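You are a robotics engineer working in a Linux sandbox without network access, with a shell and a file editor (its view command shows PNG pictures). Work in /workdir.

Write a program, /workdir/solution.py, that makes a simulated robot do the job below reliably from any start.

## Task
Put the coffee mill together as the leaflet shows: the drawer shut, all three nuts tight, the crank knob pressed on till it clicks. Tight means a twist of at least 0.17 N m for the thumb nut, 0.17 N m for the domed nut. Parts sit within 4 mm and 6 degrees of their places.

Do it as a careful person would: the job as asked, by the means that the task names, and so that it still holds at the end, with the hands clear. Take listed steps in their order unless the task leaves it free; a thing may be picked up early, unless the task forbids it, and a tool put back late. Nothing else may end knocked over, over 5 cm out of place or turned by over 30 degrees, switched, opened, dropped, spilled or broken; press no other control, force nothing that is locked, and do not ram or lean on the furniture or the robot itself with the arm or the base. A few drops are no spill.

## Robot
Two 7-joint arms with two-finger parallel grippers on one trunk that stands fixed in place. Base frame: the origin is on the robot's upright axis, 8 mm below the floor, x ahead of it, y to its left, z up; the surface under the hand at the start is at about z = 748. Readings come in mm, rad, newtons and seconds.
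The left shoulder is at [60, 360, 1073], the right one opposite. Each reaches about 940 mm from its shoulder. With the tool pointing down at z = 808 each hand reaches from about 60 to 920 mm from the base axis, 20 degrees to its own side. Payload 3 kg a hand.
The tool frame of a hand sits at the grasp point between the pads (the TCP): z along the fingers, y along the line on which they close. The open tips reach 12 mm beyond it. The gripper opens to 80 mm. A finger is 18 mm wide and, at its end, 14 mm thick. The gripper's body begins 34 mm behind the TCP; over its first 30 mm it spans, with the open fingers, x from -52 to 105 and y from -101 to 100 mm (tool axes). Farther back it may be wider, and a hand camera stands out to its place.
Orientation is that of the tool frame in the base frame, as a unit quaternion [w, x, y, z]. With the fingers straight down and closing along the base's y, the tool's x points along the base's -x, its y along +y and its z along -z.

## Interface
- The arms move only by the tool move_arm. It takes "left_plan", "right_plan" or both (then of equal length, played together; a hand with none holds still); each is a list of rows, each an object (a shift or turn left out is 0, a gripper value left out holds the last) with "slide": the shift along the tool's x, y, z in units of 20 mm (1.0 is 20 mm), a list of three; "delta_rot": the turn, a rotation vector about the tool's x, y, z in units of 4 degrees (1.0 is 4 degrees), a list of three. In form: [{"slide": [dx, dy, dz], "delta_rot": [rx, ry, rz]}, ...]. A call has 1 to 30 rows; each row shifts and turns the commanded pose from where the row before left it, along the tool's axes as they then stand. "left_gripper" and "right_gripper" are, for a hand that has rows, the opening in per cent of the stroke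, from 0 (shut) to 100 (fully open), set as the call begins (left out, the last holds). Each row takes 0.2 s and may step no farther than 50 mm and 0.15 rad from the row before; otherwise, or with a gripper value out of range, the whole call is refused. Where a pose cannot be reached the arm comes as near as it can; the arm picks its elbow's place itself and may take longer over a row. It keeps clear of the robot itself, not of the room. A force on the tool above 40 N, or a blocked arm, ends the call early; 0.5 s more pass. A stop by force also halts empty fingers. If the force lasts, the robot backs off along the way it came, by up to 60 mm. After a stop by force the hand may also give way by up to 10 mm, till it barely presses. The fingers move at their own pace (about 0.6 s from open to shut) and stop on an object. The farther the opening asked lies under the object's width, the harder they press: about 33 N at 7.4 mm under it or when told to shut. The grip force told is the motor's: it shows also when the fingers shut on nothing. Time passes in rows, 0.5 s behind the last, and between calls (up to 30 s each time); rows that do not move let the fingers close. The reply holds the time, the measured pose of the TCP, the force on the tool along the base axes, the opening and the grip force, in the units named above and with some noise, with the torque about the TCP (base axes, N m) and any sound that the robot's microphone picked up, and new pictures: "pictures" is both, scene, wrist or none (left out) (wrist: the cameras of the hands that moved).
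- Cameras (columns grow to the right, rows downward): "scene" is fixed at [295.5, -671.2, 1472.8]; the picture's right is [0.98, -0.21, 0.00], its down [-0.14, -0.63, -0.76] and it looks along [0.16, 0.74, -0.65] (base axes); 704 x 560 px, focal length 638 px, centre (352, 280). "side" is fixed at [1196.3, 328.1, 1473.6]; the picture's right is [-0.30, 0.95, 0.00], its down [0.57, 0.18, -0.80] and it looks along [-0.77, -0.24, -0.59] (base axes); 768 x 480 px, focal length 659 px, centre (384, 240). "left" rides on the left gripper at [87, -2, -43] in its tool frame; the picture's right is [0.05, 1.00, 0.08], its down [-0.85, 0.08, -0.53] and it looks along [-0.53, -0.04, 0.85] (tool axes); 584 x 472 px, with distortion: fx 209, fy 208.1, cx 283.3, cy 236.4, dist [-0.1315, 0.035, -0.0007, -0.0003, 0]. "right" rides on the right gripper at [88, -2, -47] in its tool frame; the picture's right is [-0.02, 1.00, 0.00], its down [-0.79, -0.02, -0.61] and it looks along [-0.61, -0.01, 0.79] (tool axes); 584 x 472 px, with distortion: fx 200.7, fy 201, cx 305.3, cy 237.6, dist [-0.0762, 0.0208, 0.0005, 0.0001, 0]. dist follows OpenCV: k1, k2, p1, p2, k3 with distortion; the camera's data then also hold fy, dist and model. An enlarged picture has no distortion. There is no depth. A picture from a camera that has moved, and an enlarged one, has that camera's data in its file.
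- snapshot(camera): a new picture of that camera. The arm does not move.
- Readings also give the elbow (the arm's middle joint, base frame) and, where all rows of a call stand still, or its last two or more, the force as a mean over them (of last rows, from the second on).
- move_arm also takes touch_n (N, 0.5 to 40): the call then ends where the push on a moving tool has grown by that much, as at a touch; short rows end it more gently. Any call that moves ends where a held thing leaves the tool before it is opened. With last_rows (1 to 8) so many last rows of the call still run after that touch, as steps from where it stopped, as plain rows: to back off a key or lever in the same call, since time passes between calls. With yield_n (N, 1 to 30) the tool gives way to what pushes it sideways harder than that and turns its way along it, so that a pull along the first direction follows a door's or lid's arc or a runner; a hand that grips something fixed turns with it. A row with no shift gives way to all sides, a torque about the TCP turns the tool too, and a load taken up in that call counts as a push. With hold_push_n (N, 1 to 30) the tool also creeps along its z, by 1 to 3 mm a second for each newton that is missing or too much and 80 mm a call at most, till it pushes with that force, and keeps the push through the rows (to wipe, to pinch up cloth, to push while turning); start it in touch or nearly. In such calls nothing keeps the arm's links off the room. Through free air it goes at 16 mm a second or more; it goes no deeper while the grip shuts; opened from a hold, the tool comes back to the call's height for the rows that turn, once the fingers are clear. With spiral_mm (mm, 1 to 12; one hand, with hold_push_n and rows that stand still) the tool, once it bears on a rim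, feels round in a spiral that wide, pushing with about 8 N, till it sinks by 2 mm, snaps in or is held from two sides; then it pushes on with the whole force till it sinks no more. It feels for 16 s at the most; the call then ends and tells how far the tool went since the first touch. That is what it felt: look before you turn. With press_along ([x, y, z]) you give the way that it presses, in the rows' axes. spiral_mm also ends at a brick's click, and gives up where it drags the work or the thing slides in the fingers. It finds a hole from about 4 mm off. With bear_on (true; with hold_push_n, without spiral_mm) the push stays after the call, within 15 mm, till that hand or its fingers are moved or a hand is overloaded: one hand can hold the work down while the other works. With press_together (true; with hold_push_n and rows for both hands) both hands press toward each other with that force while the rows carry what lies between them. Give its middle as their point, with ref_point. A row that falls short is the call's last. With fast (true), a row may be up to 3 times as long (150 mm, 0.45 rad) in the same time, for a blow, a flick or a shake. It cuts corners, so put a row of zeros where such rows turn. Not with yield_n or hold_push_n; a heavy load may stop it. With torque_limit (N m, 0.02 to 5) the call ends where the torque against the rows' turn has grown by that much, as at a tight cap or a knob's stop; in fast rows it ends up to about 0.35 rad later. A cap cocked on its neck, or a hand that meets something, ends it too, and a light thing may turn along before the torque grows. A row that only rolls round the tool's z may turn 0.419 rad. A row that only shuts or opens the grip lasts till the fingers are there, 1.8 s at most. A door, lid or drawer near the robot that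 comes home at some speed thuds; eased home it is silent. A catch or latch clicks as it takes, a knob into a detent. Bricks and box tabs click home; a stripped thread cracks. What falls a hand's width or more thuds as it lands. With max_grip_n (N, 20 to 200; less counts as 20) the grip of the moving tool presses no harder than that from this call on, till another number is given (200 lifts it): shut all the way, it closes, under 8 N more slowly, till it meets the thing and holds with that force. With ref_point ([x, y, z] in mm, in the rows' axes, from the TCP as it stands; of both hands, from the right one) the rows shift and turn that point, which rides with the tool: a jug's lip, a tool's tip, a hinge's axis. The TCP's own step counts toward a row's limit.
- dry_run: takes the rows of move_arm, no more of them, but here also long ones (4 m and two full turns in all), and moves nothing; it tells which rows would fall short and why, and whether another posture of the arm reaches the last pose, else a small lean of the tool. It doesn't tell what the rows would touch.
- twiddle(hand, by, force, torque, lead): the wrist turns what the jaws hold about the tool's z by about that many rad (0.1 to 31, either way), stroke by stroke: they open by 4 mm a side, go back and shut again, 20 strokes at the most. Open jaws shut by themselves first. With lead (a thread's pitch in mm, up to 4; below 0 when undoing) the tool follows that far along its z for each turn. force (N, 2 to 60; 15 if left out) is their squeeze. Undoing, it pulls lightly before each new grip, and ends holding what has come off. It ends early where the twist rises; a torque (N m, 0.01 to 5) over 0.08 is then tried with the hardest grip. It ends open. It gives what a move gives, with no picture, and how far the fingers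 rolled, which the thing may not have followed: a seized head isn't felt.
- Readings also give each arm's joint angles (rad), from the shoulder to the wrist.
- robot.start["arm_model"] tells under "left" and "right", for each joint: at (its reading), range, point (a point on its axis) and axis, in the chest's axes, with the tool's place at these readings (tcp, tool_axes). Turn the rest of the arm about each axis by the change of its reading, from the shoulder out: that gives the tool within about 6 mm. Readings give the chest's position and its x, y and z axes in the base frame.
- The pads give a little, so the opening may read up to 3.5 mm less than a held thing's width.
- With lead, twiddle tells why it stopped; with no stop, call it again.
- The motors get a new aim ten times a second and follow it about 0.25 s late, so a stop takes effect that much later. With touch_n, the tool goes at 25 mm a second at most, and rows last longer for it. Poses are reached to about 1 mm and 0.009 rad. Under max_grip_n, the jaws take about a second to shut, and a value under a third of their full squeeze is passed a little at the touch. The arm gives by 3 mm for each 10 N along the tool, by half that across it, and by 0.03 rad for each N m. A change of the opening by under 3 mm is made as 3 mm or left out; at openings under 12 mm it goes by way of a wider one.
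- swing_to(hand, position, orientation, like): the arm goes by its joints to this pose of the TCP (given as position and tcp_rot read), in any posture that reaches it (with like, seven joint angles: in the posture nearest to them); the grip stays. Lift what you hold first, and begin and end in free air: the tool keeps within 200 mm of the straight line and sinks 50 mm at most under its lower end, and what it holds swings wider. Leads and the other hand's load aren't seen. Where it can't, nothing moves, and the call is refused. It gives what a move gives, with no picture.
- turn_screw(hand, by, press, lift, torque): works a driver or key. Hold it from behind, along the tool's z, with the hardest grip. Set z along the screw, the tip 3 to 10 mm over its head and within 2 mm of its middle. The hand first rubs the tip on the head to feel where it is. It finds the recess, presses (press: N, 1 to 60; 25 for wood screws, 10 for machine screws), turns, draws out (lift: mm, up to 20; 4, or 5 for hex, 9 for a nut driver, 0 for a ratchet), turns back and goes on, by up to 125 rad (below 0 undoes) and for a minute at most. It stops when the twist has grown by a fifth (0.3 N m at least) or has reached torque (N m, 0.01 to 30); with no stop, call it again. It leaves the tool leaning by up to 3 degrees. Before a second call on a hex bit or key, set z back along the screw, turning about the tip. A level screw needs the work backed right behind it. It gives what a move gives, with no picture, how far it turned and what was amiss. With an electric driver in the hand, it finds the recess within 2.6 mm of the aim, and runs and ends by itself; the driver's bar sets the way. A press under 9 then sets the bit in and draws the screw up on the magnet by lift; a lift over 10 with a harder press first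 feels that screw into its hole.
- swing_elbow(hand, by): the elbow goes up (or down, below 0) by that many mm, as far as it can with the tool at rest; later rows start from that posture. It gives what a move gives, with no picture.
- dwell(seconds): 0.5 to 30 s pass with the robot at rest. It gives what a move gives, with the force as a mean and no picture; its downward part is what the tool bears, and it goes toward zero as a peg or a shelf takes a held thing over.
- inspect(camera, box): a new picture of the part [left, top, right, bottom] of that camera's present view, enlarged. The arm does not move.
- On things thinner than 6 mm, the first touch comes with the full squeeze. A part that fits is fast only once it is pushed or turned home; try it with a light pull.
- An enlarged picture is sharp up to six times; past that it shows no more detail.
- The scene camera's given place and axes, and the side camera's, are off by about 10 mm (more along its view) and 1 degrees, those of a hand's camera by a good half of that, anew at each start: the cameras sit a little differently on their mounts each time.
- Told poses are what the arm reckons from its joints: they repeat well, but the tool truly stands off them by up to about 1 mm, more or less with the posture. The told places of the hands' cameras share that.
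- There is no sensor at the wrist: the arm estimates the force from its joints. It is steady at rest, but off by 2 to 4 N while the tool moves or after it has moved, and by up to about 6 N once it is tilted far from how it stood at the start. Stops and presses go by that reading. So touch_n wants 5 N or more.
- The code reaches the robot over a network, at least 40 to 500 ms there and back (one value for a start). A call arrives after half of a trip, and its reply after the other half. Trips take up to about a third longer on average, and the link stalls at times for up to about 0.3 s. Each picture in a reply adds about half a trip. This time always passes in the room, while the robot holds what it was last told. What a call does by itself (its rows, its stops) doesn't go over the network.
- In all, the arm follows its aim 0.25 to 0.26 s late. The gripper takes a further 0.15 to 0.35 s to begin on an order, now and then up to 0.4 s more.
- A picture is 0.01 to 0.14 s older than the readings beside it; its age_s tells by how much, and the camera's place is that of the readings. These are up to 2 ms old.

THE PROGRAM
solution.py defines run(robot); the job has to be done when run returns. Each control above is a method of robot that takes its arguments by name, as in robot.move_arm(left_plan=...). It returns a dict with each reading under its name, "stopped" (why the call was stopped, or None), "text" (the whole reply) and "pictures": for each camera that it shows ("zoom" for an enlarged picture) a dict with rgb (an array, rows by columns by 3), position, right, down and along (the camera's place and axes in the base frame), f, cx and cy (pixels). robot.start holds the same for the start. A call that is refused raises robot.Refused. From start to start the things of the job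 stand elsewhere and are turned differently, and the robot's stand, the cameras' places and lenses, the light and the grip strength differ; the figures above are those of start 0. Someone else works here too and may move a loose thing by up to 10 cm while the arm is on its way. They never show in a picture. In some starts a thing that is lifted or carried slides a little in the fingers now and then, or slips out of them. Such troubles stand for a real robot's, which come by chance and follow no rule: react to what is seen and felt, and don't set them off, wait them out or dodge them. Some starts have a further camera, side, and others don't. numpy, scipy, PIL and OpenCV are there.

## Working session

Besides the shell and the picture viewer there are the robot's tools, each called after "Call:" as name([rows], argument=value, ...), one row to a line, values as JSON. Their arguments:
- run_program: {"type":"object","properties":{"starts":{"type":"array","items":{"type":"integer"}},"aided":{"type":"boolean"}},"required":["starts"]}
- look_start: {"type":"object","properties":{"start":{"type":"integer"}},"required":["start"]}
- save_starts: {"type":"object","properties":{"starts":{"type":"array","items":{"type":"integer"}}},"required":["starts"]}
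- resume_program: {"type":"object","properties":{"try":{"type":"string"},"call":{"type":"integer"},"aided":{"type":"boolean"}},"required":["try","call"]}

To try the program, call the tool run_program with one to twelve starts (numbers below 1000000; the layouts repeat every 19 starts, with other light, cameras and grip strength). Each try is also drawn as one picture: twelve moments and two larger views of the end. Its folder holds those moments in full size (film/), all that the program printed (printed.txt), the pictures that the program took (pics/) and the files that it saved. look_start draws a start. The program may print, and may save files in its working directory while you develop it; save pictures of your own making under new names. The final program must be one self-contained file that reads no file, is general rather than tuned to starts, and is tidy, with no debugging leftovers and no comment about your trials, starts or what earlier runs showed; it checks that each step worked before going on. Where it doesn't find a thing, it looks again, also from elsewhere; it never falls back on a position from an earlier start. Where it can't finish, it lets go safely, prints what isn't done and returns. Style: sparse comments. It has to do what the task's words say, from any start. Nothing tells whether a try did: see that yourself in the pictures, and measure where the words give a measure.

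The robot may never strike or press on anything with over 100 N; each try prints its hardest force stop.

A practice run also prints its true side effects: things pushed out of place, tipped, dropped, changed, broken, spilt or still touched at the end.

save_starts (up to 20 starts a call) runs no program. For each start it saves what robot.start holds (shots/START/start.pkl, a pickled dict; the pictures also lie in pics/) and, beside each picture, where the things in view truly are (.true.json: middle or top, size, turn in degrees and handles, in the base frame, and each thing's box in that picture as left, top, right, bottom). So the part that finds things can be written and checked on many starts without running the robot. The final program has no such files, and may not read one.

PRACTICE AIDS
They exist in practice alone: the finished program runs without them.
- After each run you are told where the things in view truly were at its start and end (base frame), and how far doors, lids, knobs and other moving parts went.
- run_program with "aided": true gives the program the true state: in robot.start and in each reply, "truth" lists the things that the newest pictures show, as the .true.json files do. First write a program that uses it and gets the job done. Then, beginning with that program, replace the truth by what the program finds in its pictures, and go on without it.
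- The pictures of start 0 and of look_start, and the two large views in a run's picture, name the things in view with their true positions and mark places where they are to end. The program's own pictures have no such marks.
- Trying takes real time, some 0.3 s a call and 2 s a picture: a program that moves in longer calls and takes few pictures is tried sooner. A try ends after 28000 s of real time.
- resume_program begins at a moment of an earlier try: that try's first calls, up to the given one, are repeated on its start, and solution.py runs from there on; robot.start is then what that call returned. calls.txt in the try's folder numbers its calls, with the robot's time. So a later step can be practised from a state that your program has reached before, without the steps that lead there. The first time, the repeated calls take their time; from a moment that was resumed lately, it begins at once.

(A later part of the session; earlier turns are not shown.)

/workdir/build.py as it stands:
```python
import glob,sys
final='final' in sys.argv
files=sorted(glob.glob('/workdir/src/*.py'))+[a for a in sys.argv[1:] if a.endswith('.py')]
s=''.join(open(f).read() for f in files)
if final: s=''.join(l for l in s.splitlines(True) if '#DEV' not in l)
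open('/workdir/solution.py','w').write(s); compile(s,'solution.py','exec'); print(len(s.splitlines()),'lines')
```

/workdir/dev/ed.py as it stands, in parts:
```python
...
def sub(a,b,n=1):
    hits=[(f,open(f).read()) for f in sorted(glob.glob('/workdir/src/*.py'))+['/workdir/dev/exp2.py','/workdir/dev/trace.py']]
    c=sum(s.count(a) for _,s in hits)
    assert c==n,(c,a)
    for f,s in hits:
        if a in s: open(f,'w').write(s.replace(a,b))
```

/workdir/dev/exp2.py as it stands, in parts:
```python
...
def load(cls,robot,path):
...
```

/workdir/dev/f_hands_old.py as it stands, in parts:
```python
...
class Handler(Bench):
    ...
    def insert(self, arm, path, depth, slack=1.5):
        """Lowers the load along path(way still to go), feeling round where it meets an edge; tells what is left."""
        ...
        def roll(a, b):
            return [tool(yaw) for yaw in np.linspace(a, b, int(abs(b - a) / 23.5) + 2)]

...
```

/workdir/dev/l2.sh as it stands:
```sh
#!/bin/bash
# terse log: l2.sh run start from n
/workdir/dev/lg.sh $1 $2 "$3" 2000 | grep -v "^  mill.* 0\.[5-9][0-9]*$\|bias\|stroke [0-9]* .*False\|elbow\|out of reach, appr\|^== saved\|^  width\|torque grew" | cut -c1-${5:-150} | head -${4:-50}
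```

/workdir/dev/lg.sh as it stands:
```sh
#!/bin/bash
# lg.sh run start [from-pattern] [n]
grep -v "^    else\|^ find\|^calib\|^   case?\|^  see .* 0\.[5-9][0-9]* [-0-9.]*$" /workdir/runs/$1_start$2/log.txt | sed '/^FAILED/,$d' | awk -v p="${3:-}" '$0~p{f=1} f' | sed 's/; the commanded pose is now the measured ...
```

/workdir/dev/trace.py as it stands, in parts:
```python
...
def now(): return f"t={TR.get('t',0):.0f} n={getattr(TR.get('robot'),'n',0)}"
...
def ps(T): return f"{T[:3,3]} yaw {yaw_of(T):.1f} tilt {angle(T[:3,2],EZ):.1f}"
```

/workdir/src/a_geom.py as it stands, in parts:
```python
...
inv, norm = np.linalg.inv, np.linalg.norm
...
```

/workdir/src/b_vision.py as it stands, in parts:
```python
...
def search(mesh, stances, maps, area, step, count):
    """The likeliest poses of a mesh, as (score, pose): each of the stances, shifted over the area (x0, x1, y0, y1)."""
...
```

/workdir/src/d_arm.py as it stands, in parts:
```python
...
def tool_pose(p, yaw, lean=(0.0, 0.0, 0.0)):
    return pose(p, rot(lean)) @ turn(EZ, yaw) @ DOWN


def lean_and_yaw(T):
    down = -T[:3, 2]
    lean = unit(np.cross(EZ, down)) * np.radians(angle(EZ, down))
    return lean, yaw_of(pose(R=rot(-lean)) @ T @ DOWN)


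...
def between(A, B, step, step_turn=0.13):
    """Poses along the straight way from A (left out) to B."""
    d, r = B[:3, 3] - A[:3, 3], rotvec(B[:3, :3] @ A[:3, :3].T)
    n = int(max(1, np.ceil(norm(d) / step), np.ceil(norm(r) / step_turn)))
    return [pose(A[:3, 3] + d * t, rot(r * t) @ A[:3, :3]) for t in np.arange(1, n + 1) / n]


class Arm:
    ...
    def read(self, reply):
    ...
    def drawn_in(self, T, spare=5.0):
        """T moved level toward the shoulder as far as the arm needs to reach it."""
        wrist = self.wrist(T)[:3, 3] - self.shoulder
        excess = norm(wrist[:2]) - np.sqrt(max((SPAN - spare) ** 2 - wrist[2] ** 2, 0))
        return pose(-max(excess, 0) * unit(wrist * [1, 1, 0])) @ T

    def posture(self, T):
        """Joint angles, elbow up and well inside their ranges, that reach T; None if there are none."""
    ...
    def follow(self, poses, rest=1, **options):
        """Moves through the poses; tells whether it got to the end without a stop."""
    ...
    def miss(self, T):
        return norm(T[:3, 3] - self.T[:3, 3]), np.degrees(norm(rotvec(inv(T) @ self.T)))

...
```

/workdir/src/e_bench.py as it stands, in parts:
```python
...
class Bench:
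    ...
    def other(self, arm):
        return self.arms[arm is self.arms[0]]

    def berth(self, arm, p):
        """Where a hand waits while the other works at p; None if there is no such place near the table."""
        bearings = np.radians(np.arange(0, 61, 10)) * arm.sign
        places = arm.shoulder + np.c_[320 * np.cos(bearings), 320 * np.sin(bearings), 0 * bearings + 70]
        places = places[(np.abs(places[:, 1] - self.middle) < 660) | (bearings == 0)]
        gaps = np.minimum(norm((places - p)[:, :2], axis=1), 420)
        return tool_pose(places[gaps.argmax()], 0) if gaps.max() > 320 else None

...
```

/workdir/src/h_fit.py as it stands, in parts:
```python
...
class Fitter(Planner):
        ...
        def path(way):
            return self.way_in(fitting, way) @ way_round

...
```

View /workdir/v/a.png

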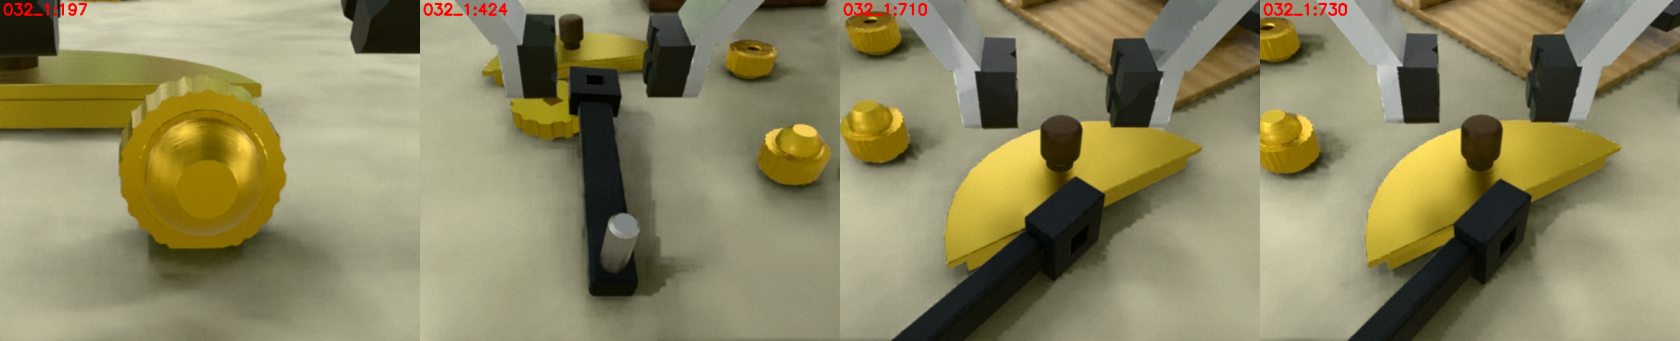

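```bash
cd /workdir; awk '$1>=364 && $1<=375' runs/032_start10/calls.txt | cut -c1-250; cat src/h_fit.py
```

```text
364 610.8 s move_arm
365 611.9 s move_arm
366 613.1 s move_arm
367 614.9 s move_arm
368 620.7 s move_arm
369 622.2 s move_arm
370 624.4 s move_arm
371 625.4 s move_arm
372 627.9 s move_arm
373 628.9 s move_arm
374 630.9 s move_arm
375 631.9 s move_arm


# ---------------------------------------------------------------- fitting the parts

PITCH, TIGHT, NUT_GRIP, BACKLASH = 1.0, 0.24, 30, 5.0


def likeliest(misses):
    """Where to try next for a hole that is not at any of the misses; it is less sure along the camera's view."""
    grid = np.mgrid[-3:3.01:0.15, -2.1:2.11:0.15].transpose(1, 2, 0)
    chance = (1 + ((grid / [1.3, 0.9]) ** 2).sum(-1)) ** -2.5
    for miss in misses:
        chance *= 1 - 0.7 * np.exp(-(norm(grid - miss, axis=-1) / 0.42) ** 4)
    return grid.reshape(-1, 2)[cv2.GaussianBlur(chance, (0, 0), 2).argmax()]


def ramp(a, b, step):
    """Angles from a to b that begin gently."""
    done = np.cumsum(np.minimum(step / 3 * np.arange(1, 99), step))
    return [*(a + np.sign(b - a) * done[done < abs(b - a)]), b]


class Fitter(Planner):
    def look_past_load(self, arm, points):
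        view = arm.look(points)
        view.blockers += [(arm.load.mesh, arm.T @ arm.hold)] if arm.load else []
        return view

    def look_at_mill(self, arm):
        points = np.vstack([t.cloud()[::20] for t in self.mill()])
        return self.look_past_load(arm, points[points[:, 2] > self.table + (90 if self.part('ring').seated else 0)])

    def spin(self, degrees):
        """Turns the model of the spindle and of all that turns with it."""
        axis = self.part('spindle').T
        for thing in self.mill():
            if thing.kind in ('spindle', 'setting ring', 'crank', 'domed nut', 'knob'):
                thing.T = axis @ turn(EZ, degrees) @ inv(axis) @ thing.T

    def sight_host(self, host, views):
        if host.kind == 'crank':
            host.T = self.refit(host, views, [0.5, 0.5, 0.2, 0, 0, 3], 3)[0]
            return
        lean = 0.3 if self.part('bridge').seated else 1.0
        fits = [self.refit(host, views, [0, 0, 0.2, lean, lean, 6], 2, host.T @ turn(EZ, yaw)) for yaw in (0, -15, 15, -30, 30, 45)]
        host.T = clearly_better(best_fit(fits), fits[0])[0]
        print('  host', ps(inv(self.case.T) @ host.T), apply(inv(self.case.T) @ host.T, [0, 0, 140]), [(round(yaw_of(T)), round(float(q), 2)) for T, q in fits], true('spindle'))  #DEV

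    def way_in(self, fitting, way):
        """The part's pose when it has that far still to go, on whatever it is threaded onto."""
        T = self.case.T @ short_of(fitting._replace(seat=self.sized(fitting.seat)), way)
        host = fitting.host and self.part(fitting.host).T
        if fitting.kind == 'lid':
            T = T @ shift(y=np.interp(way, [0, 5.5, 12], [0, -1, 3]))  # past the bridge, then inside the hopper's rim
        elif fitting.host == 'crank':
            T[:2, 3] = apply(host, np.array([CRANK_PIN_X, 0, 20]) * self.scale)[:2]
        elif fitting.host and (fitting.kind != 'bridge' or way > 20.3 * self.scale):
            T[:2, 3] = apply(host, [0, 0, T[2, 3] - host[2, 3]])[:2]
        return T @ turn(EZ, wrap(yaw_of(host) - yaw_of(T), 90)) if fitting.kind in ('setting ring', 'crank') else T

    def line_up(self, arm, fitting, path):
        """Brings the load before its place, and looks how the two stand."""
        depth = fitting.depth * self.scale
        aside = 26 * (fitting.kind in ('bridge', 'crank'))
        before = (lambda: shift(z=4) @ path(depth + 17)) if fitting.kind == 'drawer' else (lambda: path(depth + 10))
        height = max(50, self.table + 190 - before()[2, 3])
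        self.travel(arm, arm.drawn_in(shift(z=height) @ before() @ inv(arm.hold) @ shift(y=aside)))
        self.check_hold(arm)
        views = [self.look_at_mill(arm)]
        self.sight_mill(views, 4)
        size = 50 if fitting.kind in ('drawer', 'ring', 'spindle', 'hopper', 'lid') else 18
        near = apply(path(0.0), block(-size, size, -size, size, -5, min(depth, 50) + 5).V)
        views.append(self.look_past_load(arm, near))
        arm.move(before() @ inv(arm.hold) @ shift(y=aside), 12)
        views.append(self.look_past_load(arm, near))
        self.sight_mill(views)
        if fitting.host:
            self.sight_host(self.part(fitting.host), views[1:])
        self.check_hold(arm)

    def lower(self, arm, fitting, path):
        """Lowers the load along its path, feeling round where it meets an edge; tells how far it has still to go."""
        across = np.array([unit(np.cross(EZ, arm.T[:3, 1])), unit(arm.T[:3, 1] * [1, 1, 0])])
        depth, offset, twist = fitting.depth * self.scale, np.zeros(2), 0.0

        def tool(way):
            return pose(offset @ across) @ path(way) @ turn(EZ, twist) @ inv(arm.hold)

        def left():
            return (arm.T @ arm.hold - path(0.0))[2, 3]

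        def aside():
            return across @ (arm.T @ arm.hold - path(left()))[:3, 3]

        arm.go(between(arm.aim, tool(depth + 8), 8) + between(tool(depth + 8), tool(depth + 2.5), 2))
        arm.home_in(tool(depth + 2.5), point=arm.hold[:3, 3], tries=2)
        for _ in range(5):
            arm.follow([tool(way) for way in np.arange(left() - 1, fitting.release - 4, -1.5)], touch_n=7)
            edge, misses = left(), [aside(), offset]
            print('  down to', round(edge, 2), aside(), arm.force, now())  #DEV
            if edge < fitting.release + fitting.slack:
                break
            for peck in range({'lid': 3, 'bridge': 24}.get(fitting.kind, 24 if edge > depth - 4 else 10)):
                offset, twist = likeliest(misses), fitting.play * (0, 1, -1, 2, -2)[peck % 5]
                lifted = shift(z=tool(edge + 1.5)[2, 3] - arm.aim[2, 3]) @ arm.aim
                arm.go([lifted, *between(lifted, tool(edge + 1.5), 8), *(tool(edge + way) for way in (1.5, 0, -1.5, -3))], rest=0)
                misses += [aside(), offset]
                print('    peck', round(edge - left(), 2), offset, aside(), twist, arm.force)  #DEV
                if left() < edge - 1.6:
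                    break
            else:
                break
        return left()

    def slide_in(self, arm, fitting, path):
        """Lays the drawer's end on the ledge before its opening and slides it in; tells how far it has still to go."""
        depth = fitting.depth * self.scale

        def tool(way, z):
            return path(way) @ shift(aside, 0, z) @ inv(arm.hold)

        for aside in np.array([0.2, 1.3, -0.9]) * np.sign(arm.grip.G[0, 3]):
            arm.move(tool(depth + 3.5, 4), 3)
            arm.home_in(tool(depth + 3.5, 4), point=apply(arm.hold, [0, depth, 0]), tries=2)
            arm.move(tool(depth + 3.5, -1.8), 1.5)
            arm.touch(tool(depth - 11, -1.3), 8, 1.5)
            self.sight_mill([self.look_at_mill(arm)], 1.5, [shift(y=y) for y in (0, 4, 8, 12)], 5)
            left = -(inv(path(0.0)) @ arm.T @ arm.hold)[1, 3]
            print('  drawer in', round(depth - left, 1), arm.force)  #DEV
            if left < depth - 6:
                arm.touch(tool(fitting.release, 0), 10, 3)
                return -(inv(path(0.0)) @ arm.T @ arm.hold)[1, 3]
            arm.move(tool(depth + 6, 0), 3)
            arm.move(tool(depth + 10, 4), 3)
            self.check_hold(arm)
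        return depth

    def look_over(self, arm, thing, *starts):
        """Looks at a part from where the hand is and from higher up; tells whether it is near one of the poses."""
        views = [arm.look(thing.corners(20))]
        arm.move(arm.drawn_in(shift(z=55) @ arm.aim), 14)
        views += [arm.look(thing.corners(20)), self.look_at_mill(arm)]
        starts = [inv(self.case.T) @ T for T in (thing.T, *starts)]
        for view in views:
            view.blockers.append(thing.solid)
        self.sight_mill(views, 3)
        for view in views:
            view.blockers.pop()
        fits = [self.refit(thing, views[:2], [1.5, 1.5, 3, 2, 2, 4], 3, self.case.T @ T) for T in starts]
        thing.T, quality = best_fit(fits)
        print('  over', thing.kind, ps(inv(self.case.T) @ thing.T), [round(float(q), 2) for _, q in fits], true(thing.kind, self, thing))  #DEV
        return quality > MILL_FIT

    def off_seat(self, thing, fitting):
        """How far the part is short of its seat, how far beside its way there, and how much it leans."""
        off = inv(self.way_in(fitting, 0.0)) @ thing.T
        way = (short_of(fitting, 1.0) - fitting.seat)[:3, 3]
        return off[:3, 3] @ way, norm(np.cross(off[:3, 3], way)), angle(off[:3, 2], EZ)

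    def in_place(self, thing, fitting):
        short, beside, lean = self.off_seat(thing, fitting)
        loose_fit = fitting.slack > 3
        return (-3 < short < fitting.slack + 0.5 and beside < (8 if fitting.kind == 'drawer' else 3)
                and lean < (12 if loose_fit else 5.5) and all(arm.load is not thing for arm in self.arms))

    def put_on(self, thing, fitting):
        hold = self.fetch(thing, fitting)
        arm, way_round = hold.arm, pose(R=inv(self.on_case(fitting.seat)) @ hold.T)

        def path(way):
            return self.way_in(fitting, way) @ way_round

        self.line_up(arm, fitting, path)
        thing.guesses = [inv(self.case.T) @ path(way) for way in np.arange(0, fitting.depth, 5)]
        left = (self.slide_in if fitting.kind == 'drawer' else self.lower)(arm, fitting, path)
        if left > (4.0 if fitting.kind == 'lid' else fitting.depth * self.scale - 2.2):
            arm.go([path(left + way) @ inv(arm.hold) for way in range(3, 22, 3)])
            raise Trouble(f'the {thing.kind} did not go in')
        self.let_go(arm, hold.opening)
        if not self.look_over(arm, thing, path(0.0)):
            raise Trouble(f'the {thing.kind} is not where it was let go', thing)
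        print(' mounted', thing.kind, np.array(self.off_seat(thing, fitting)), now())  #DEV

    def mount(self, fitting):
        loads = [arm.load for arm in self.arms]
        thing = max((t for t in self.loose() if t.kind == fitting.kind), key=lambda t: (t in loads, t.middle[2] > self.table + 90))
        if not self.in_place(thing, fitting):
            if fitting.kind == 'drawer' and not self.roomy:
                self.make_room()
            self.put_on(thing, fitting)
        if not self.in_place(thing, fitting):
            raise Trouble(f'the {thing.kind} is not in its place')
        if fitting.slack < 3 and fitting.kind not in ('spindle', 'crank'):
            self.level(thing)
        thing.seated = True
        return thing

    def level(self, thing):
        seat = self.on_case(next(f.seat for f in LEAFLET if f.kind == thing.kind))
        thing.T = shift(*thing.T[:2, 3], seat[2, 3]) @ turn(EZ, yaw_of(thing.T))

    def shut(self, drawer, fitting):
        arms = self.pushers(self.case.T, self.cloud(*self.mill()))
        if not arms:
            raise Trouble('there is no room to push the drawer')
        arm, way = arms[0], max(self.off_seat(drawer, fitting)[0], 0) / self.scale + 12
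        self.travel(arm, shift(z=30) @ self.on_case(pushing(way + 10)), 0)
        self.sight_mill([self.look_at_mill(arm)], 4)
        arm.move(self.on_case(pushing(way)), 8)
        arm.touch(self.on_case(pushing(-2.0)), 12, 2)
        print('  pushed', ps(inv(self.on_case(pushing(0))) @ arm.T), arm.force)  #DEV
        arm.go(between(arm.aim, self.on_case(pushing(12)), 4))
        arm.move(shift(z=30) @ self.on_case(pushing(30)), 10)
        before, drawer.T = drawer.T, self.on_case(fitting.seat)
        if not self.look_over(arm, drawer, self.way_in(fitting, 6.0), before) or self.off_seat(drawer, fitting)[0] > 1.8:
            raise Trouble('the drawer is not shut')

    def come_over(self, arm, thing, yaw, opening):
        """Brings the hand over a part of the mill and finds just where it is."""
        top = apply(thing.T, [0, 0, thing.mesh.V[:, 2].max() + TIP])
        self.travel(arm, tool_pose(top + 75 * EZ, yaw), 45)
        views = [self.look_at_mill(arm), arm.look(thing.corners(16))]
        self.sight_mill(views[:1], 4)
        top = apply(thing.T, [0, 0, thing.mesh.V[:, 2].max() + TIP])
        arm.move(tool_pose(top + 16 * EZ, yaw), 14)
        views.append(arm.look(thing.corners(16)))
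        self.sight_mill(views)
        thing.T, quality = self.refit(thing, views[1:], [1, 1, 2, 1, 1, 0], 2)
        print('  come over', ps(inv(self.case.T) @ thing.T), round(quality, 2))  #DEV
        if quality < MILL_FIT:
            raise Trouble(f'the {thing.kind} is not where it was', self.case)
        arm.fingers(opening)

    def handiest(self, thing, lift):
        """The arm that stands most easily over a part."""
        p = thing.middle + lift * EZ
        return min(self.arms, key=lambda arm: arm.strain(tool_pose(p, arm.easy_yaw(p))) + arm.miss(pose(p))[0] / 500)

    def screw(self, arm, nut, fitting, first, last):
        """Runs the nut down in strokes between two yaws; tells whether it then stands the twist that makes it tight."""
        seat, height = self.way_in(fitting, 0.0)[:3, 3], max(self.off_seat(nut, fitting)[0], 0)
        grip = self.grips[nut.kind][0]

        def tool(yaw):
            return tool_pose(seat + (max(height - 0.6, 0) + grip.G[2, 3]) * EZ, yaw)

        def stroke(end, step, **limit):
            arm.follow([arm.aim, *map(tool, ramp(first, end, step))], rest=0, grip=0, max_grip_n=NUT_GRIP, **limit)
            held, stopped, yaw = arm.width, arm.stopped, first + wrap(lean_and_yaw(arm.aim)[1] - first + 160) - 160
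            print('   stroke', round(first - yaw), round(height, 1), arm.width, arm.force, arm.torque[2], bool(stopped))  #DEV
            if abs(held - grip.width) > 3.5 or stopped and 'torque' not in stopped:
                raise Trouble(f'the fingers lost the {nut.kind}')
            arm.go([arm.aim, *map(tool, ramp(yaw, first, 23.5))], rest=0, grip=grip.width + 7)
            return bool(stopped)

        if arm.touch(tool(first), 10, 3) and arm.miss(tool(first))[0] > 2:
            raise Trouble(f'the fingers met something by the {nut.kind}')
        arm.home_in(tool(first), tries=2)
        while height > -0.4:
            stroke(last, 23.5)
            height -= PITCH * (first - last) / 360
        for _ in range(int(900 / (first - last))):
            if all(stroke(first - 60, 6, torque_limit=TIGHT) for _ in range(2)):
                stroke(first - 30, 6)
                return True
            stroke(last, 23.5)
        return False

    def tighten(self, nut, fitting):
        opening = self.grips[nut.kind][0].width + 7
        if nut.kind == 'thumb nut':
            arm, sweep = self.handiest(nut, 100), 130
            yaw = arm.easy_yaw(nut.middle)
        else:
            teams = list(self.teams(self.case.T, yaw_of(self.part('crank').T)))
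            if not teams:
                raise Trouble('found no way to hold the crank')
            (_, arm, yaw), sweep = min(teams, key=lambda team: team[0]), 42
        self.come_over(arm, nut, yaw + sweep, opening)
        other = self.other(arm)
        if fitting.host:
            self.fly(other, shift(z=30) @ self.post(self.case.T, yaw, 80), 0)
            other.move(self.post(self.case.T, yaw, 30), 12)
            other.move(self.post(self.case.T, yaw), 6)
            print('  post', other.miss(self.post(self.case.T, yaw)), other.force)  #DEV
        try:
            tight = self.screw(arm, nut, fitting, yaw + sweep, yaw - sweep)
        finally:
            if fitting.host:
                other.move(self.post(self.case.T, yaw - 5, 30), 6)
                other.move(shift(z=30) @ self.post(self.case.T, yaw, 80), 12)
                self.fly(other, self.berth(other, nut.middle))
                self.spin(yaw + 13 - yaw_of(self.part('crank').T))
                self.level(self.part('crank'))
        arm.move(shift(z=35) @ arm.aim, 8)
        before, nut.T = nut.T, self.way_in(fitting, 0.0)
        if not self.look_over(arm, nut, before, shift(z=3) @ nut.T) or self.off_seat(nut, fitting)[0] > 1.5 or not tight:
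            raise Trouble(f'the {nut.kind} is not tight')

    def sight_crank(self, arm):
        crank, axis = self.part('crank'), self.part('spindle').T
        view = arm.look(apply(self.case.T, circle(100 * self.scale, 185 * self.scale)))
        prior = [0.4, 0.4, 0.3, 0, 0, 5]
        T, quality = self.refit(crank, [view], prior, 8)
        if quality < SURE_FIT:
            starts = (axis @ turn(EZ, yaw) @ inv(axis) @ crank.T for yaw in range(0, 360, 6))
            T, quality = best_fit(fit(crank.mesh, T, [view], prior, 5, [self.part('domed nut').solid]) for T in starts)
        self.spin(yaw_of(T) - yaw_of(crank.T))
        print('  crank', ps(inv(self.case.T) @ T), round(quality, 2), true('crank'), true('spindle'), true('setting ring'), true('case'))  #DEV

    def point_crank(self):
        """Turns the crank, by the tight domed nut, the way that the leaflet shows."""
        nut, grip = self.part('domed nut'), self.grips['domed nut'][0]
        arm = self.handiest(nut, 110)
        for within in (1.0, 1.0, 1.2, 1.5, 1.8, 3.0):
            p, yaw = apply(nut.T, grip.G[:3, 3]), arm.easy_yaw(nut.middle)
            self.travel(arm, tool_pose(p + 105 * EZ, yaw), 45)
            self.sight_crank(arm)
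            self.sight_mill([self.look_at_mill(arm)], 3)
            error = wrap(yaw_of(self.case.T) + BACKLASH / 5 - yaw_of(self.part('crank').T))
            if abs(error) < within:
                return
            self.come_over(arm, nut, yaw - error / 2, grip.width + 7)
            p = apply(nut.T, grip.G[:3, 3])
            arm.touch(tool_pose(p, yaw - error / 2), 10, 3)
            arm.go([arm.aim] + [tool_pose(p, yaw + error * k) for k in -np.cos(np.linspace(0, np.pi, int(abs(error) / 5) + 4)) / 2],
                   rest=3, grip=0, max_grip_n=NUT_GRIP)
            arm.fingers(grip.width + 7)
            self.spin(error)
            arm.move(shift(z=35) @ arm.aim, 8)
        raise Trouble('the crank does not point the way of the leaflet')

    def press(self, knob, fitting):
        arm = self.handiest(knob, 100)
        yaw = arm.easy_yaw(knob.middle)
        self.come_over(arm, knob, yaw, 0)
        seat = self.way_in(fitting, 0.0)
        home = tool_pose(apply(seat, [0, 0, knob.mesh.V[:, 2].max() + TIP]), yaw)
        arm.home_in(shift(z=self.off_seat(knob, fitting)[0] + 4) @ home, tries=2)
        for force in (14, 22, 31):
            arm.touch(shift(z=-20) @ home, force)
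            clicked = 'snap' in arm.text or 'click' in arm.text
            print('  pressed', force, (arm.T - home)[:3, 3], arm.force)  #DEV
            if clicked:
                break
        arm.move(shift(z=30) @ home, 6)
        before, knob.T = knob.T, seat
        if not self.look_over(arm, knob, before) or self.off_seat(knob, fitting)[0] > (2.5 if clicked else 1.0):
            raise Trouble('the knob has not clicked on')
```

```bash
cd /workdir; cat src/g_site.py; grep "elbow" runs/032_start10/log.txt | cut -c1-120 | tail -5; python3 - <<'E'
import pickle,numpy as np
s=pickle.load(open('/workdir/shots/10/start.pkl','rb')); print(s['arm_model']['left']['range'],s['arm_model']['right']['range'])
E
grep -h "^  elbow" runs/03*/log.txt | awk '{print $3,$4}' | tr '\n' ';'; sed -n 1,60p src/a_geom.py | grep "^def \|^E\|^import\|^from"; grep "def " src/a_geom.py | tail -16
```

```text
# ---------------------------------------------------------------- making room

def pushing(way):
    """The tool's pose on the case as its shut fingers push the drawer, with that far still to go."""
    return shift(0, -CASE_FRONT - 27.6 - way, CASE_FLOOR + 23.8) @ turn(EZ, -90) @ turn(EY, 39) @ DOWN @ shift(-7, 0, -11)


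class Planner(Handler):
    def pushers(self, site, cloud):
        """The arms that can push the drawer shut."""
        tools = [shift(z=z) @ site @ self.sized(pushing(way)) for way, z in ((80, 30), (72, 0), (0, 0))]
        arms = [arm for arm in self.arms if all(arm.strain(T) < np.inf and self.reaches(arm, T)
                                                and self.room(arm, T, 0, cloud) > 6 for T in tools)]
        return sorted(arms, key=lambda arm: arm.strain(tools[1]) + arm.miss(tools[0])[0] / 300)

    def post(self, site, bearing, out=0.0):
        """The tool's pose where its shut fingers stand in the crank's way."""
        return pose(site[:3, 3]) @ turn(EZ, bearing) @ self.sized(shift(88 + out, 0, 184)) @ turn(EY, 45) @ DOWN @ turn(EZ, 180)

    def teams(self, site, crank_yaw):
        """Ways for one arm to turn the domed nut while the other stops the crank, as (cost, arm, the other's bearing)."""
        nut = apply(site, [0, 0, 200 * self.scale])
        for arm in self.arms:
            other = self.other(arm)
            for aside in (0, -15, 15, -30, 30, -45):
                bearing = other.bearing(nut) + 180 + aside * other.sign
                tools = [(arm, tool_pose(nut + z * EZ, bearing + yaw)) for z, yaw in ((0, -45), (0, 45), (90, 0))]
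                tools += [(other, self.post(site, bearing, out)) for out in (0, 70)]
                cost = sum(a.strain(T) for a, T in tools) / 3 + abs(aside + 10) / 20
                if cost < np.inf and abs(wrap(bearing - crank_yaw)) > 25 and all(a.posture(T) is not None for a, T in tools):
                    yield cost, arm, bearing

    def boxed_in(self, thing, site, grown=True):
        count = max(k for k, f in enumerate(LEAFLET) if f.kind == thing.kind) if grown else 0
        return not any(self.holds(thing, thing.T, cloud=self.grown(site, count)))

    def suits(self, site):
        return (self.pushers(site, self.cloud(*self.mill(), *self.loose())) and any(self.teams(site, yaw_of(site)))
                and all(any(self.places(self.part(f.kind), f, site, self.grown(site, k))) for k, f in enumerate(LEAFLET))
                and (site is self.case.T or self.case_hold(site)))

    def case_hold(self, site):
        """The best hold in which the case can be slid to the site."""
        cloud = self.cloud(self.case, *(t for t in self.loose() if t.kind != 'spindle'))
        holds = []
        for hold in self.holds(self.case, self.case.T, cloud=cloud):
            tools = [T @ hold.grip.G for T in between(self.case.T, site, 30, 0.25)]
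            cost = hold.cost + max(map(hold.arm.strain, tools))
            if cost < np.inf and all(self.room(hold.arm, T, hold.opening, cloud) > 14 and self.reaches(hold.arm, T) for T in tools):
                holds.append(hold._replace(cost=cost))
        return min(holds, key=lambda hold: hold.cost, default=None)

    def choose_site(self):
        """The pose of the case in which the mill can be built with the least shifting about."""
        things = [t for t in self.things if t is not self.case]
        clouds = [t.cloud()[::len(t.cloud()) // (600 if t.kind == 'leaflet' else 120) + 1] for t in things]
        points, owner = np.vstack(clouds), np.repeat(np.arange(len(things)), list(map(len, clouds)))
        kinds = np.array([t.kind for t in things])
        stuck = [t for t in self.loose() if self.boxed_in(t, self.case.T, False)]
        movable = [t in self.loose() and t not in stuck for t in things]
        bother = np.where(movable, 1.0 + 8 * (kinds == 'spindle') + (kinds == 'drawer'), 100.0)
        shoulders = np.array([arm.shoulder[:2] for arm in self.arms])
        in_reach = np.array([norm(shoulders - t.middle[:2], axis=1) < 800 for t in things])
        direct = [hold for hold in self.picks(self.part('drawer')) if hold.grip.exact]
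        entry, sites = self.sized(short_of(LEAFLET[0], 110)), []
        for x, y, yaw in np.mgrid[-160:161:20, -160:161:20, -165:166:15].reshape(3, -1).T:
            site = shift(x, y) @ self.case.T @ turn(EZ, yaw) if x or y or yaw else self.case.T
            spans = norm(shoulders - site[:2, 3], axis=1)
            swept, before = self.claimed(site, points, 13)
            moved = ~in_reach[:, spans < 750].any(1) & movable
            moved[owner[swept | before & (kinds[owner] != 'drawer')]] = True
            moved[kinds == 'drawer'] |= all(hold.arm.strain(site @ entry @ hold.grip.G) == np.inf for hold in direct)
            cost = bother[moved].sum() + ((spans.min() - 540) / 170) ** 8
            cost += (site is not self.case.T) * (1.2 + np.hypot(x, y) / 150 + abs(yaw) / 150)
            if cost < 100 and (x == y == 0 or cv2.pointPolygonTest(self.ground, site[:2, 3], True) > 80):
                sites.append((cost, site))
        for cost, site in sorted(sites, key=lambda s: s[0]):
            if not any(self.boxed_in(t, site) for t in stuck) and self.suits(site):
                print('site', round(cost, 1), ps(site), 'from', ps(self.case.T))  #DEV
                return site
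        raise Trouble('found no room to build the mill in')

    def make_room(self):
        """Puts aside what is in the way or could not be reached later, and slides the case to its site."""
        self.goal = site = self.choose_site()
        hold = site is not self.case.T and self.case_hold(site)
        for thing in sorted(self.loose(), key=lambda t: -t.middle[2]):
            if self.in_the_way(thing, thing.cloud(), 11).any() or self.boxed_in(thing, site):
                self.put_aside(thing, self.uncover(thing))
        if hold:
            arm = hold.arm
            self.unload()
            self.take(self.case, hold, 9)
            arm.go([shift(z=9) @ T @ inv(arm.hold) for T in between(self.case.T, site, 7, 0.06)])
            self.set_down(hold._replace(T=site))
            self.find_again(self.case)
            if not self.case.near(site):
                raise Trouble('the case is not yet where it was to go')
        self.goal, self.roomy = None, True
  elbow right -165 -3 [-0.02 -0.76  0.01  2.57  0.01  1.34 -0.01] (np.float64(1.127421330260772), np.float64(0.343773645
  elbow right -145 -22 [-0.1  -0.77  0.08  2.56  0.06  1.35 -0.05] (np.float64(1.7459024848394264), np.float64(0.1620568
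[[-2.86234, 2.86234], [-1.72788, 1.72788], [-2.86234, 2.86234], [0.10472, 3.03687], [-2.86234, 2.86234], [-0.57596, 3.12414], [-3.64774, 2.07694]] [[-2.86234, 2.86234], [-1.72788, 1.72788], [-2.86234, 2.86234], [0.10472, 3.03687], [-2.86234, 2.86234], [-0.57596, 3.12414], [-3.64774, 2.07694]]
-296 -235;-198 -46;-119 -42;-148 -57;114 37;-143 -143;-165 -14;126 126;195 195;198 199;200 200;197 197;-136 -81;141 86;-125 -124;145 21;-225 -48;-122 -59;-119 -40;117 38;138 86;-128 -77;-160 -62;-138 -88;-126 -78;-148 -38;-111 -50;-121 -65;-132 -63;123 58;-121 -54;-117 -62;-112 -54;163 84;-219 -65;118 64;127 59;152 79;138 88;194 97;212 102;150 75;144 96;204 85;125 75;202 118;168 81;136 77;189 94;208 96;111 19;158 58;139 93;197 114;212 101;147 76;141 92;200 117;215 105;149 78;140 93;199 118;112 52;191 97;160 57;144 96;197 115;211 101;-155 -70;-180 -110;-207 -43;-216 -100;-148 -92;-165 -85;237 47;128 59;-162 -83;-120 -39;113 17;-151 -41;-235 -48;-165 -3;-145 -22;-132 -79;-165 -16;127 59;123 56;166 70;154 81;from collections import namedtuple
import cv2
import numpy as np
from scipy.spatial import cKDTree
from scipy.spatial.transform import Rotation
EX, EY, EZ = np.eye(3)
def rot(vector):
def rotvec(R):
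def pose(p=(0, 0, 0), R=None):
def shift(x=0.0, y=0.0, z=0.0):
def turn(axis, degrees):
def apply(T, points):
def unit(v):
def wrap(degrees, period=360.0):
def yaw_of(T):
def angle(a, b):
def nudge(T, d):
def nudge(T, d):
    def __init__(self, vertices, triangles):
    def __add__(self, other):
    def moved(self, T):
    def scaled(self, factor):
    def box(self, margin=0.0):
    def corners(self, margin=0.0):
    def cloud(self):
    def edges(self):
def loft(rings, closed=False):
def circle(r, z, n=36, phase=0.0):
def lathe(*profile, closed=False, n=36):
def oblong(x0, x1, y0, y1, z):
def block(x0, x1, y0, y1, z0, z1):
def frame(a, b, z, n=32):
def holed_plate(a, b, r, z0, z1):
```

```bash
cd /workdir; grep "^  elbow" runs/03*/log.txt | awk '($5>120||$5<-120)' | cut -c1-125; cat > /tmp/e.py <<'E'
import sys; sys.path.insert(0,'/workdir/dev')
from ed import sub
sub('''    def look(self, points):
''','''    def tangled(self):
        return abs(self.q[4]) > 1.9 or np.minimum(self.q - self.limits[:, 0], self.limits[:, 1] - self.q).min() < 0.06

    def swing(self, T):
        """Goes by the joints to T, into the usual posture."""
        told = inv(self.drift) @ T @ inv(self.offset)
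        orientation = np.roll(Rotation.from_matrix(told[:3, :3]).as_quat(), 1)
        self.read(self.robot.swing_to(hand=self.side, position=told[:3, 3].tolist(), orientation=orientation.tolist(),
                                      like=self.posture(T).tolist()))
        self.aim = self.T

    def look(self, points):
''')
E
python3 /tmp/e.py; cat dev/ed.py; cat > dev/steps.py <<'E'
a=B.arms[0]; print(a.q,ps(a.T),lean_and_yaw(a.T),a.tangled(),a.posture(a.T),a.elbow)
T=a.drawn_in(tool_pose((*a.T[:2,3],B.table+380),lean_and_yaw(a.T)[1]))
print(a.follow(between(a.aim,T,20)),a.q,ps(a.T))
be=B.berth(a,B.other(a).shoulder)
a.swing(be); print(a.q,a.miss(be),now())
E
cat > dev/config.py <<'E'
EXEC=1
RES='032_start10/state_69'
E
python3 build.py dev/trace.py dev/exp2.py
```

```text
runs/030_start1/log.txt:  elbow left -296 -235 [-2.85  1.07  2.45  2.53 -0.59  1.57 -0.09] (np.float64(1.4890623709135444), n
runs/030_start1/log.txt:  elbow right -143 -143 [ 0.77  0.17 -0.05  2.27  1.9   0.2  -2.09] (np.float64(1.8243716031126378), 
runs/030_start10/log.txt:  elbow left 126 126 [ 0.03  0.44 -0.16  1.73  0.49  1.44 -0.94] (np.float64(1.2331413299173952), np
runs/030_start10/log.txt:  elbow left 195 195 [-0.35 -0.05  0.56  2.38  1.2   0.51 -1.7 ] (np.float64(0.7943954933386588), np
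runs/030_start10/log.txt:  elbow left 198 199 [-0.34 -0.05  0.55  2.39  1.25  0.51 -1.74] (np.float64(1.120731060394671), np.
runs/030_start10/log.txt:  elbow left 200 200 [-0.34 -0.05  0.54  2.39  1.25  0.51 -1.74] (np.float64(0.7176156321927317), np
runs/030_start10/log.txt:  elbow left 197 197 [-0.31 -0.04  0.51  2.39  1.24  0.5  -1.71] (np.float64(2.6547902318456833), np
runs/030_start18/log.txt:  elbow left -125 -124 [ 0.87  0.19 -0.18  2.23 -0.93  0.35 -0.16] (np.float64(0.8956505040434681), 
import glob
def sub(a,b,n=1):
    hits=[(f,open(f).read()) for f in sorted(glob.glob('/workdir/src/*.py'))+['/workdir/dev/exp2.py','/workdir/dev/trace.py']]
    c=sum(s.count(a) for _,s in hits)
    assert c==n,(c,a)
    for f,s in hits:
        if a in s: open(f,'w').write(s.replace(a,b))
2297 lines
```

Call:
resume_program(try="032_start10", call=374)

```text
start 10: the program ran to its end; ended at 636 s after 2 calls; force stops 0; side effects: none; picture: runs/033_start10/film.png
truly, at the start (base frame, mm): mill case middle [610.0, 307.0, 818.0], turned -96.0 degrees; grounds drawer middle [424.0, 190.0, 762.0], turned -76.0 degrees; burr ring middle [732.0, 356.0, 755.0], turned -127.0 degrees; burr spindle middle [689.0, 601.0, 807.0], turned -71.0 degrees; bean hopper middle [423.0, 573.0, 762.0], turned -100.0 degrees; bridge bar middle [649.0, 42.0, 756.0], turned -83.0 degrees; half lid middle [516.0, -67.0, 751.0], turned 69.0 degrees; half lid middle [765.0, 89.0, 751.0], turned -111.0 degrees; spacer sleeve middle [679.0, 183.0, 745.0], turned 91.0 degrees; setting ring middle [802.0, -57.0, 743.0], turned -8.0 degrees; crank arm middle [748.0, -77.0, 751.0], turned -59.0 degrees; thumb nut middle [617.0, 144.0, 745.0], turned -26.0 degrees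; thumb nut middle [597.0, -140.0, 745.0], turned 8.0 degrees; domed nut middle [704.0, -127.0, 748.0], turned 112.0 degrees; crank knob middle [419.0, 45.0, 753.0], turned 147.0 degrees; parts rest middle [623.0, 39.0, 746.0], turned -83.0 degrees
truly, at the end (base frame, mm): mill case middle [610.0, 307.0, 818.0], turned -96.0 degrees; grounds drawer middle [418.0, 110.0, 762.0], turned 10.0 degrees; burr ring middle [552.0, 580.0, 755.0], turned 136.0 degrees; burr spindle middle [689.0, 601.0, 807.0], turned -71.0 degrees; bean hopper middle [423.0, 573.0, 762.0], turned -100.0 degrees; bridge bar middle [649.0, 42.0, 756.0], turned -84.0 degrees; half lid middle [516.0, -67.0, 751.0], turned 69.0 degrees; half lid middle [765.0, 89.0, 751.0], turned -111.0 degrees; spacer sleeve middle [679.0, 183.0, 745.0], turned 91.0 degrees; setting ring middle [802.0, -57.0, 743.0], turned -8.0 degrees; crank arm middle [588.0, -80.0, 751.0], turned -150.0 degrees; thumb nut middle [504.0, 64.0, 745.0], turned -46.0 degrees; thumb nut middle [597.0, -140.0, 745.0], turned 8.0 degrees; domed nut middle [704.0, -127.0, 748.0], turned 112.0 degrees; crank knob middle [393.0, 20.0, 753.0], turned -129.0 degrees
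```

```bash
cd /workdir; cat runs/033_start10/log.txt | cut -c1-300; dev/l2.sh 032 10 "####  thumb nut" 34 150 | cut -c1-130
```

```text
   > 630.9 left left hand out of reach, approached as far as the arm can: row 3 (row 3: joint 5, 6, 7 at its end (1 is at the shoulder); short by 30.0 mm and 0.07 rad)
   > 630.9 right left hand out of reach, approached as far as the arm can: row 3 (row 3: joint 5, 6, 7 at its end (1 is at the shoulder); short by 30.0 mm and 0.07 rad)
[-0.58  0.1   0.74  2.34 -2.82 -0.57  2.05] [421.27 233.44 943.93] yaw 124.1 tilt 162.7 (array([-0.26, -0.15,  0.  ]), np.float64(-56.13815294558146)) True [ 0.33 -0.35  0.    2.88  0.5   0.43 -1.09] [ 166.   363.2 1381.9]
   > 631.8 left left hand out of reach, approached as far as the arm can: row 1 (row 1: joint 5, 6, 7 at its end (1 is at the shoulder); short by 18.0 mm and 0.035 rad)
False [-0.58  0.09  0.74  2.34 -2.81 -0.57  2.06] [420.97 232.94 945.83] yaw 123.9 tilt 162.7
[ 0.01 -0.77 -0.01  2.57 -0.    1.34  0.01] (np.float64(0.8357767806202332), np.float64(0.16205682887045078)) t=636 n=71
####  thumb nut t=247 n=158
take thumb nut left 8.6 lean 36 open 7 t=247 n=158
thrown
## lies thumb nut [549.93  32.37 740.44] yaw 0.2 tilt 0.0 
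take thumb nut left 1.4 lean 0 open 14 t=282 n=182
the thumb nut lies otherwise than it seemed to; trying again
!! TROUBLE t=289 n=184 fetch>take
carry thumb nut to [504.  58.21 755.24] yaw 90.0 tilt 110.0
take thumb nut left 5.0 lean 25 open 14 t=294 n=187
  see thumb nut [548.25  33.01 752.75] yaw 146.1 tilt 180.0 0.46 0.05
the thumb nut is not where it was; trying again
!! TROUBLE t=307 n=191 fetch>carry>take
take thumb nut left 1.4 lean 0 open 14 t=316 n=201
the thumb nut lies otherwise than it seemed to; trying again
!! TROUBLE t=322 n=203 fetch>take
carry thumb nut to [504.  58.21 755.24] yaw 90.0 tilt 110.0
take thumb nut left 5.0 lean 25 open 14 t=327 n=206
  see thumb nut [548.12  33.17 752.75] yaw 152.9 tilt 180.0 0.44 0.02
the thumb nut is not where it was; trying again
!! TROUBLE t=341 n=210 fetch>carry>take
take thumb nut left 1.4 lean 0 open 14 t=349 n=220
the thumb nut lies otherwise than it seemed to; trying again
!! TROUBLE t=356 n=222 fetch>take
carry thumb nut to [504.  58.21 755.24] yaw 90.0 tilt 110.0
take thumb nut left 5.0 lean 25 open 14 t=361 n=225
  inhand [ 0.31  0.08 -0.15] yaw 0.3 tilt 1.2 0.59 21.8 vs grip [ 1.09 -0.05 -0.68] yaw -0.0 tilt 1.2
  set down [ 0.39 -0.1  -0.34] yaw -0.1 tilt 0.2
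carry thumb nut to [502.51  62.51 742.94] yaw -135.0 tilt 20.0
take thumb nut right 10.7 lean 45 open 7 t=405 n=252
  inhand [0.11 0.25 0.27] yaw -0.1 tilt 0.2 0.52 21.8 vs grip [ 0.18 -0.3  -0.2 ] yaw 0.3 tilt 0.1
  set down [-0.3  0.42 -0.34] yaw -0.2 tilt 0.2
take thumb nut left 1.0 lean 0 open 14 t=466 n=278
  inhand [ 0.12 -0.03  0.48] yaw 0.0 tilt 0.2 0.63 21.3 vs grip [-0.14  0.17 -0.15] yaw -0.2 tilt 0.2
## got thumb nut T: d[-0.33 -0.07 -0.88] yaw 52 tilt 0 t=482 n=289
```

```bash
cd /workdir; python3 - <<'E'
import glob,re,collections
D=collections.defaultdict(lambda:[[],[],[]])
for f in glob.glob('runs/0[23]*/log.txt'):
    k=None
    for l in open(f):
        if l.startswith('take '): k=0; kind=re.sub(r' (left|right).*','',l[5:].strip())
        elif l.startswith('  see') and k is not None and k<2: D[kind][k].append(float(l.split()[-2])); k+=1
        elif l.startswith('  inhand'):
            m=re.search(r'tilt \S+ (\S+)',l); D[kind][2].append(float(m[1]))
        elif not l.startswith(('   >','  elbow')): k=None
for k,v in D.items(): print(k,*[f'{len(x)}:{sorted(x)[:4]}' for x in v])
E
ls dev; sed -n 1,30p dev/t_find*.py | cut -c1-220
```

```text
lid 28:[0.42, 0.6, 0.6, 0.6] 27:[0.59, 0.61, 0.62, 0.62] 32:[0.61, 0.64, 0.65, 0.65]
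drawer 6:[0.48, 0.53, 0.56, 0.6] 5:[0.37, 0.41, 0.51, 0.54] 54:[0.35, 0.47, 0.48, 0.48]
ring 12:[0.63, 0.64, 0.64, 0.65] 11:[0.59, 0.61, 0.62, 0.63] 18:[0.47, 0.6, 0.62, 0.62]
spindle 17:[0.55, 0.59, 0.6, 0.6] 17:[0.51, 0.53, 0.59, 0.6] 24:[0.12, 0.18, 0.34, 0.44]
hopper 11:[0.65, 0.65, 0.67, 0.67] 11:[0.64, 0.65, 0.65, 0.66] 18:[0.32, 0.42, 0.44, 0.54]
bridge 12:[0.7, 0.71, 0.72, 0.72] 12:[0.64, 0.65, 0.67, 0.7] 17:[0.7, 0.72, 0.72, 0.72]
thumb nut 33:[0.46, 0.53, 0.54, 0.55] 28:[0.44, 0.45, 0.46, 0.47] 45:[0.01, 0.01, 0.02, 0.02]
sleeve 15:[0.47, 0.47, 0.55, 0.58] 15:[0.38, 0.39, 0.39, 0.4] 10:[0.41, 0.43, 0.49, 0.51]
setting ring 6:[0.56, 0.56, 0.56, 0.56] 6:[0.53, 0.53, 0.56, 0.56] 9:[0.48, 0.49, 0.49, 0.5]
crank 9:[0.65, 0.65, 0.67, 0.69] 9:[0.59, 0.59, 0.66, 0.67] 11:[0.62, 0.64, 0.66, 0.68]
knob 7:[0.6, 0.63, 0.63, 0.64] 7:[0.6, 0.64, 0.66, 0.66] 10:[0.37, 0.54, 0.65, 0.68]
domed nut 17:[0.58, 0.59, 0.61, 0.61] 17:[-0.17, -0.17, 0.51, 0.52] 19:[0.02, 0.02, 0.02, 0.02]
case 5:[0.69, 0.69, 0.7, 0.7] 5:[0.68, 0.7, 0.71, 0.72] 0:[]
cal_0.pkl
cal_1.pkl
cal_10.pkl
cal_11.pkl
cal_12.pkl
cal_13.pkl
cal_14.pkl
cal_15.pkl
cal_16.pkl
cal_17.pkl
cal_18.pkl
cal_2.pkl
cal_25.pkl
cal_3.pkl
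cal_4.pkl
cal_5.pkl
cal_6.pkl
cal_7.pkl
cal_8.pkl
cal_9.pkl
case0.pkl
common.py
config.py
ed.py
exp1.py
exp2.py
f_hands_old.py
fits.py
l2.sh
lay.py
layouts.py
lg.sh
mont.py
off.py
par.sh
pp.py
shape.py
shape2.py
steps.py
steps_a.py
steps_b.py
steps_drop.py
t.py
t2.py
t_cal.py
t_find.py
t_plan.py
t_q.py
t_q2.py
trace.py
tri.py
world_0.pkl
world_1.pkl
world_10.pkl
world_11.pkl
world_12.pkl
world_13.pkl
world_14.pkl
world_15.pkl
world_16.pkl
world_17.pkl
world_18.pkl
world_2.pkl
world_25.pkl
world_3.pkl
world_4.pkl
world_5.pkl
world_6.pkl
world_7.pkl
world_8.pkl
world_9.pkl
exec(open('/workdir/dev/off.py').read())
class S2(Survey):
    def look_at(s,thing): return None
    def recognise(s,thing,views):
        ok=any(t['kind']==thing.kind and norm(thing.middle[:2]-t['centre'][:2])<8 for t in s.tru); print('   close look',thing.kind,ok); return ok
    def find_anywhere(s,thing):
        print('   MISSING',thing.kind)
        for t in s.tru:
            if t['kind']==thing.kind and not any(o.kind==thing.kind and norm(o.middle[:2]-t['centre'][:2])<8 for o in s.things):
                thing.T=shift(*t['centre'][:2])@turn(EZ,t['yaw'])@s.resting(thing,np.eye(4))
for s in (eval(sys.argv[2]) if len(sys.argv)>2 else ALL)[int(sys.argv[1])::2]:
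    B,V,scans,TRU=staged(s,S2); t0=time.time(); B.tru=TRU; print('=====',s)
    B.find_parts([B.edge_map(*x) for x in scans])
    bad=[t.kind for t in B.things if t.kind!='leaflet' and not any(u['kind']==t.kind and norm(t.middle[:2]-u['centre'][:2])<8+10*(t.kind=='rest') for u in TRU)]
    print('== bad',s,bad,round(time.time()-t0))
    pickle.dump([(t.kind,None if t.kind in B.meshes else (t.mesh.V,t.mesh.F),t.T) for t in B.things],open(f'/workdir/dev/world_{s}.pkl','wb'))
```

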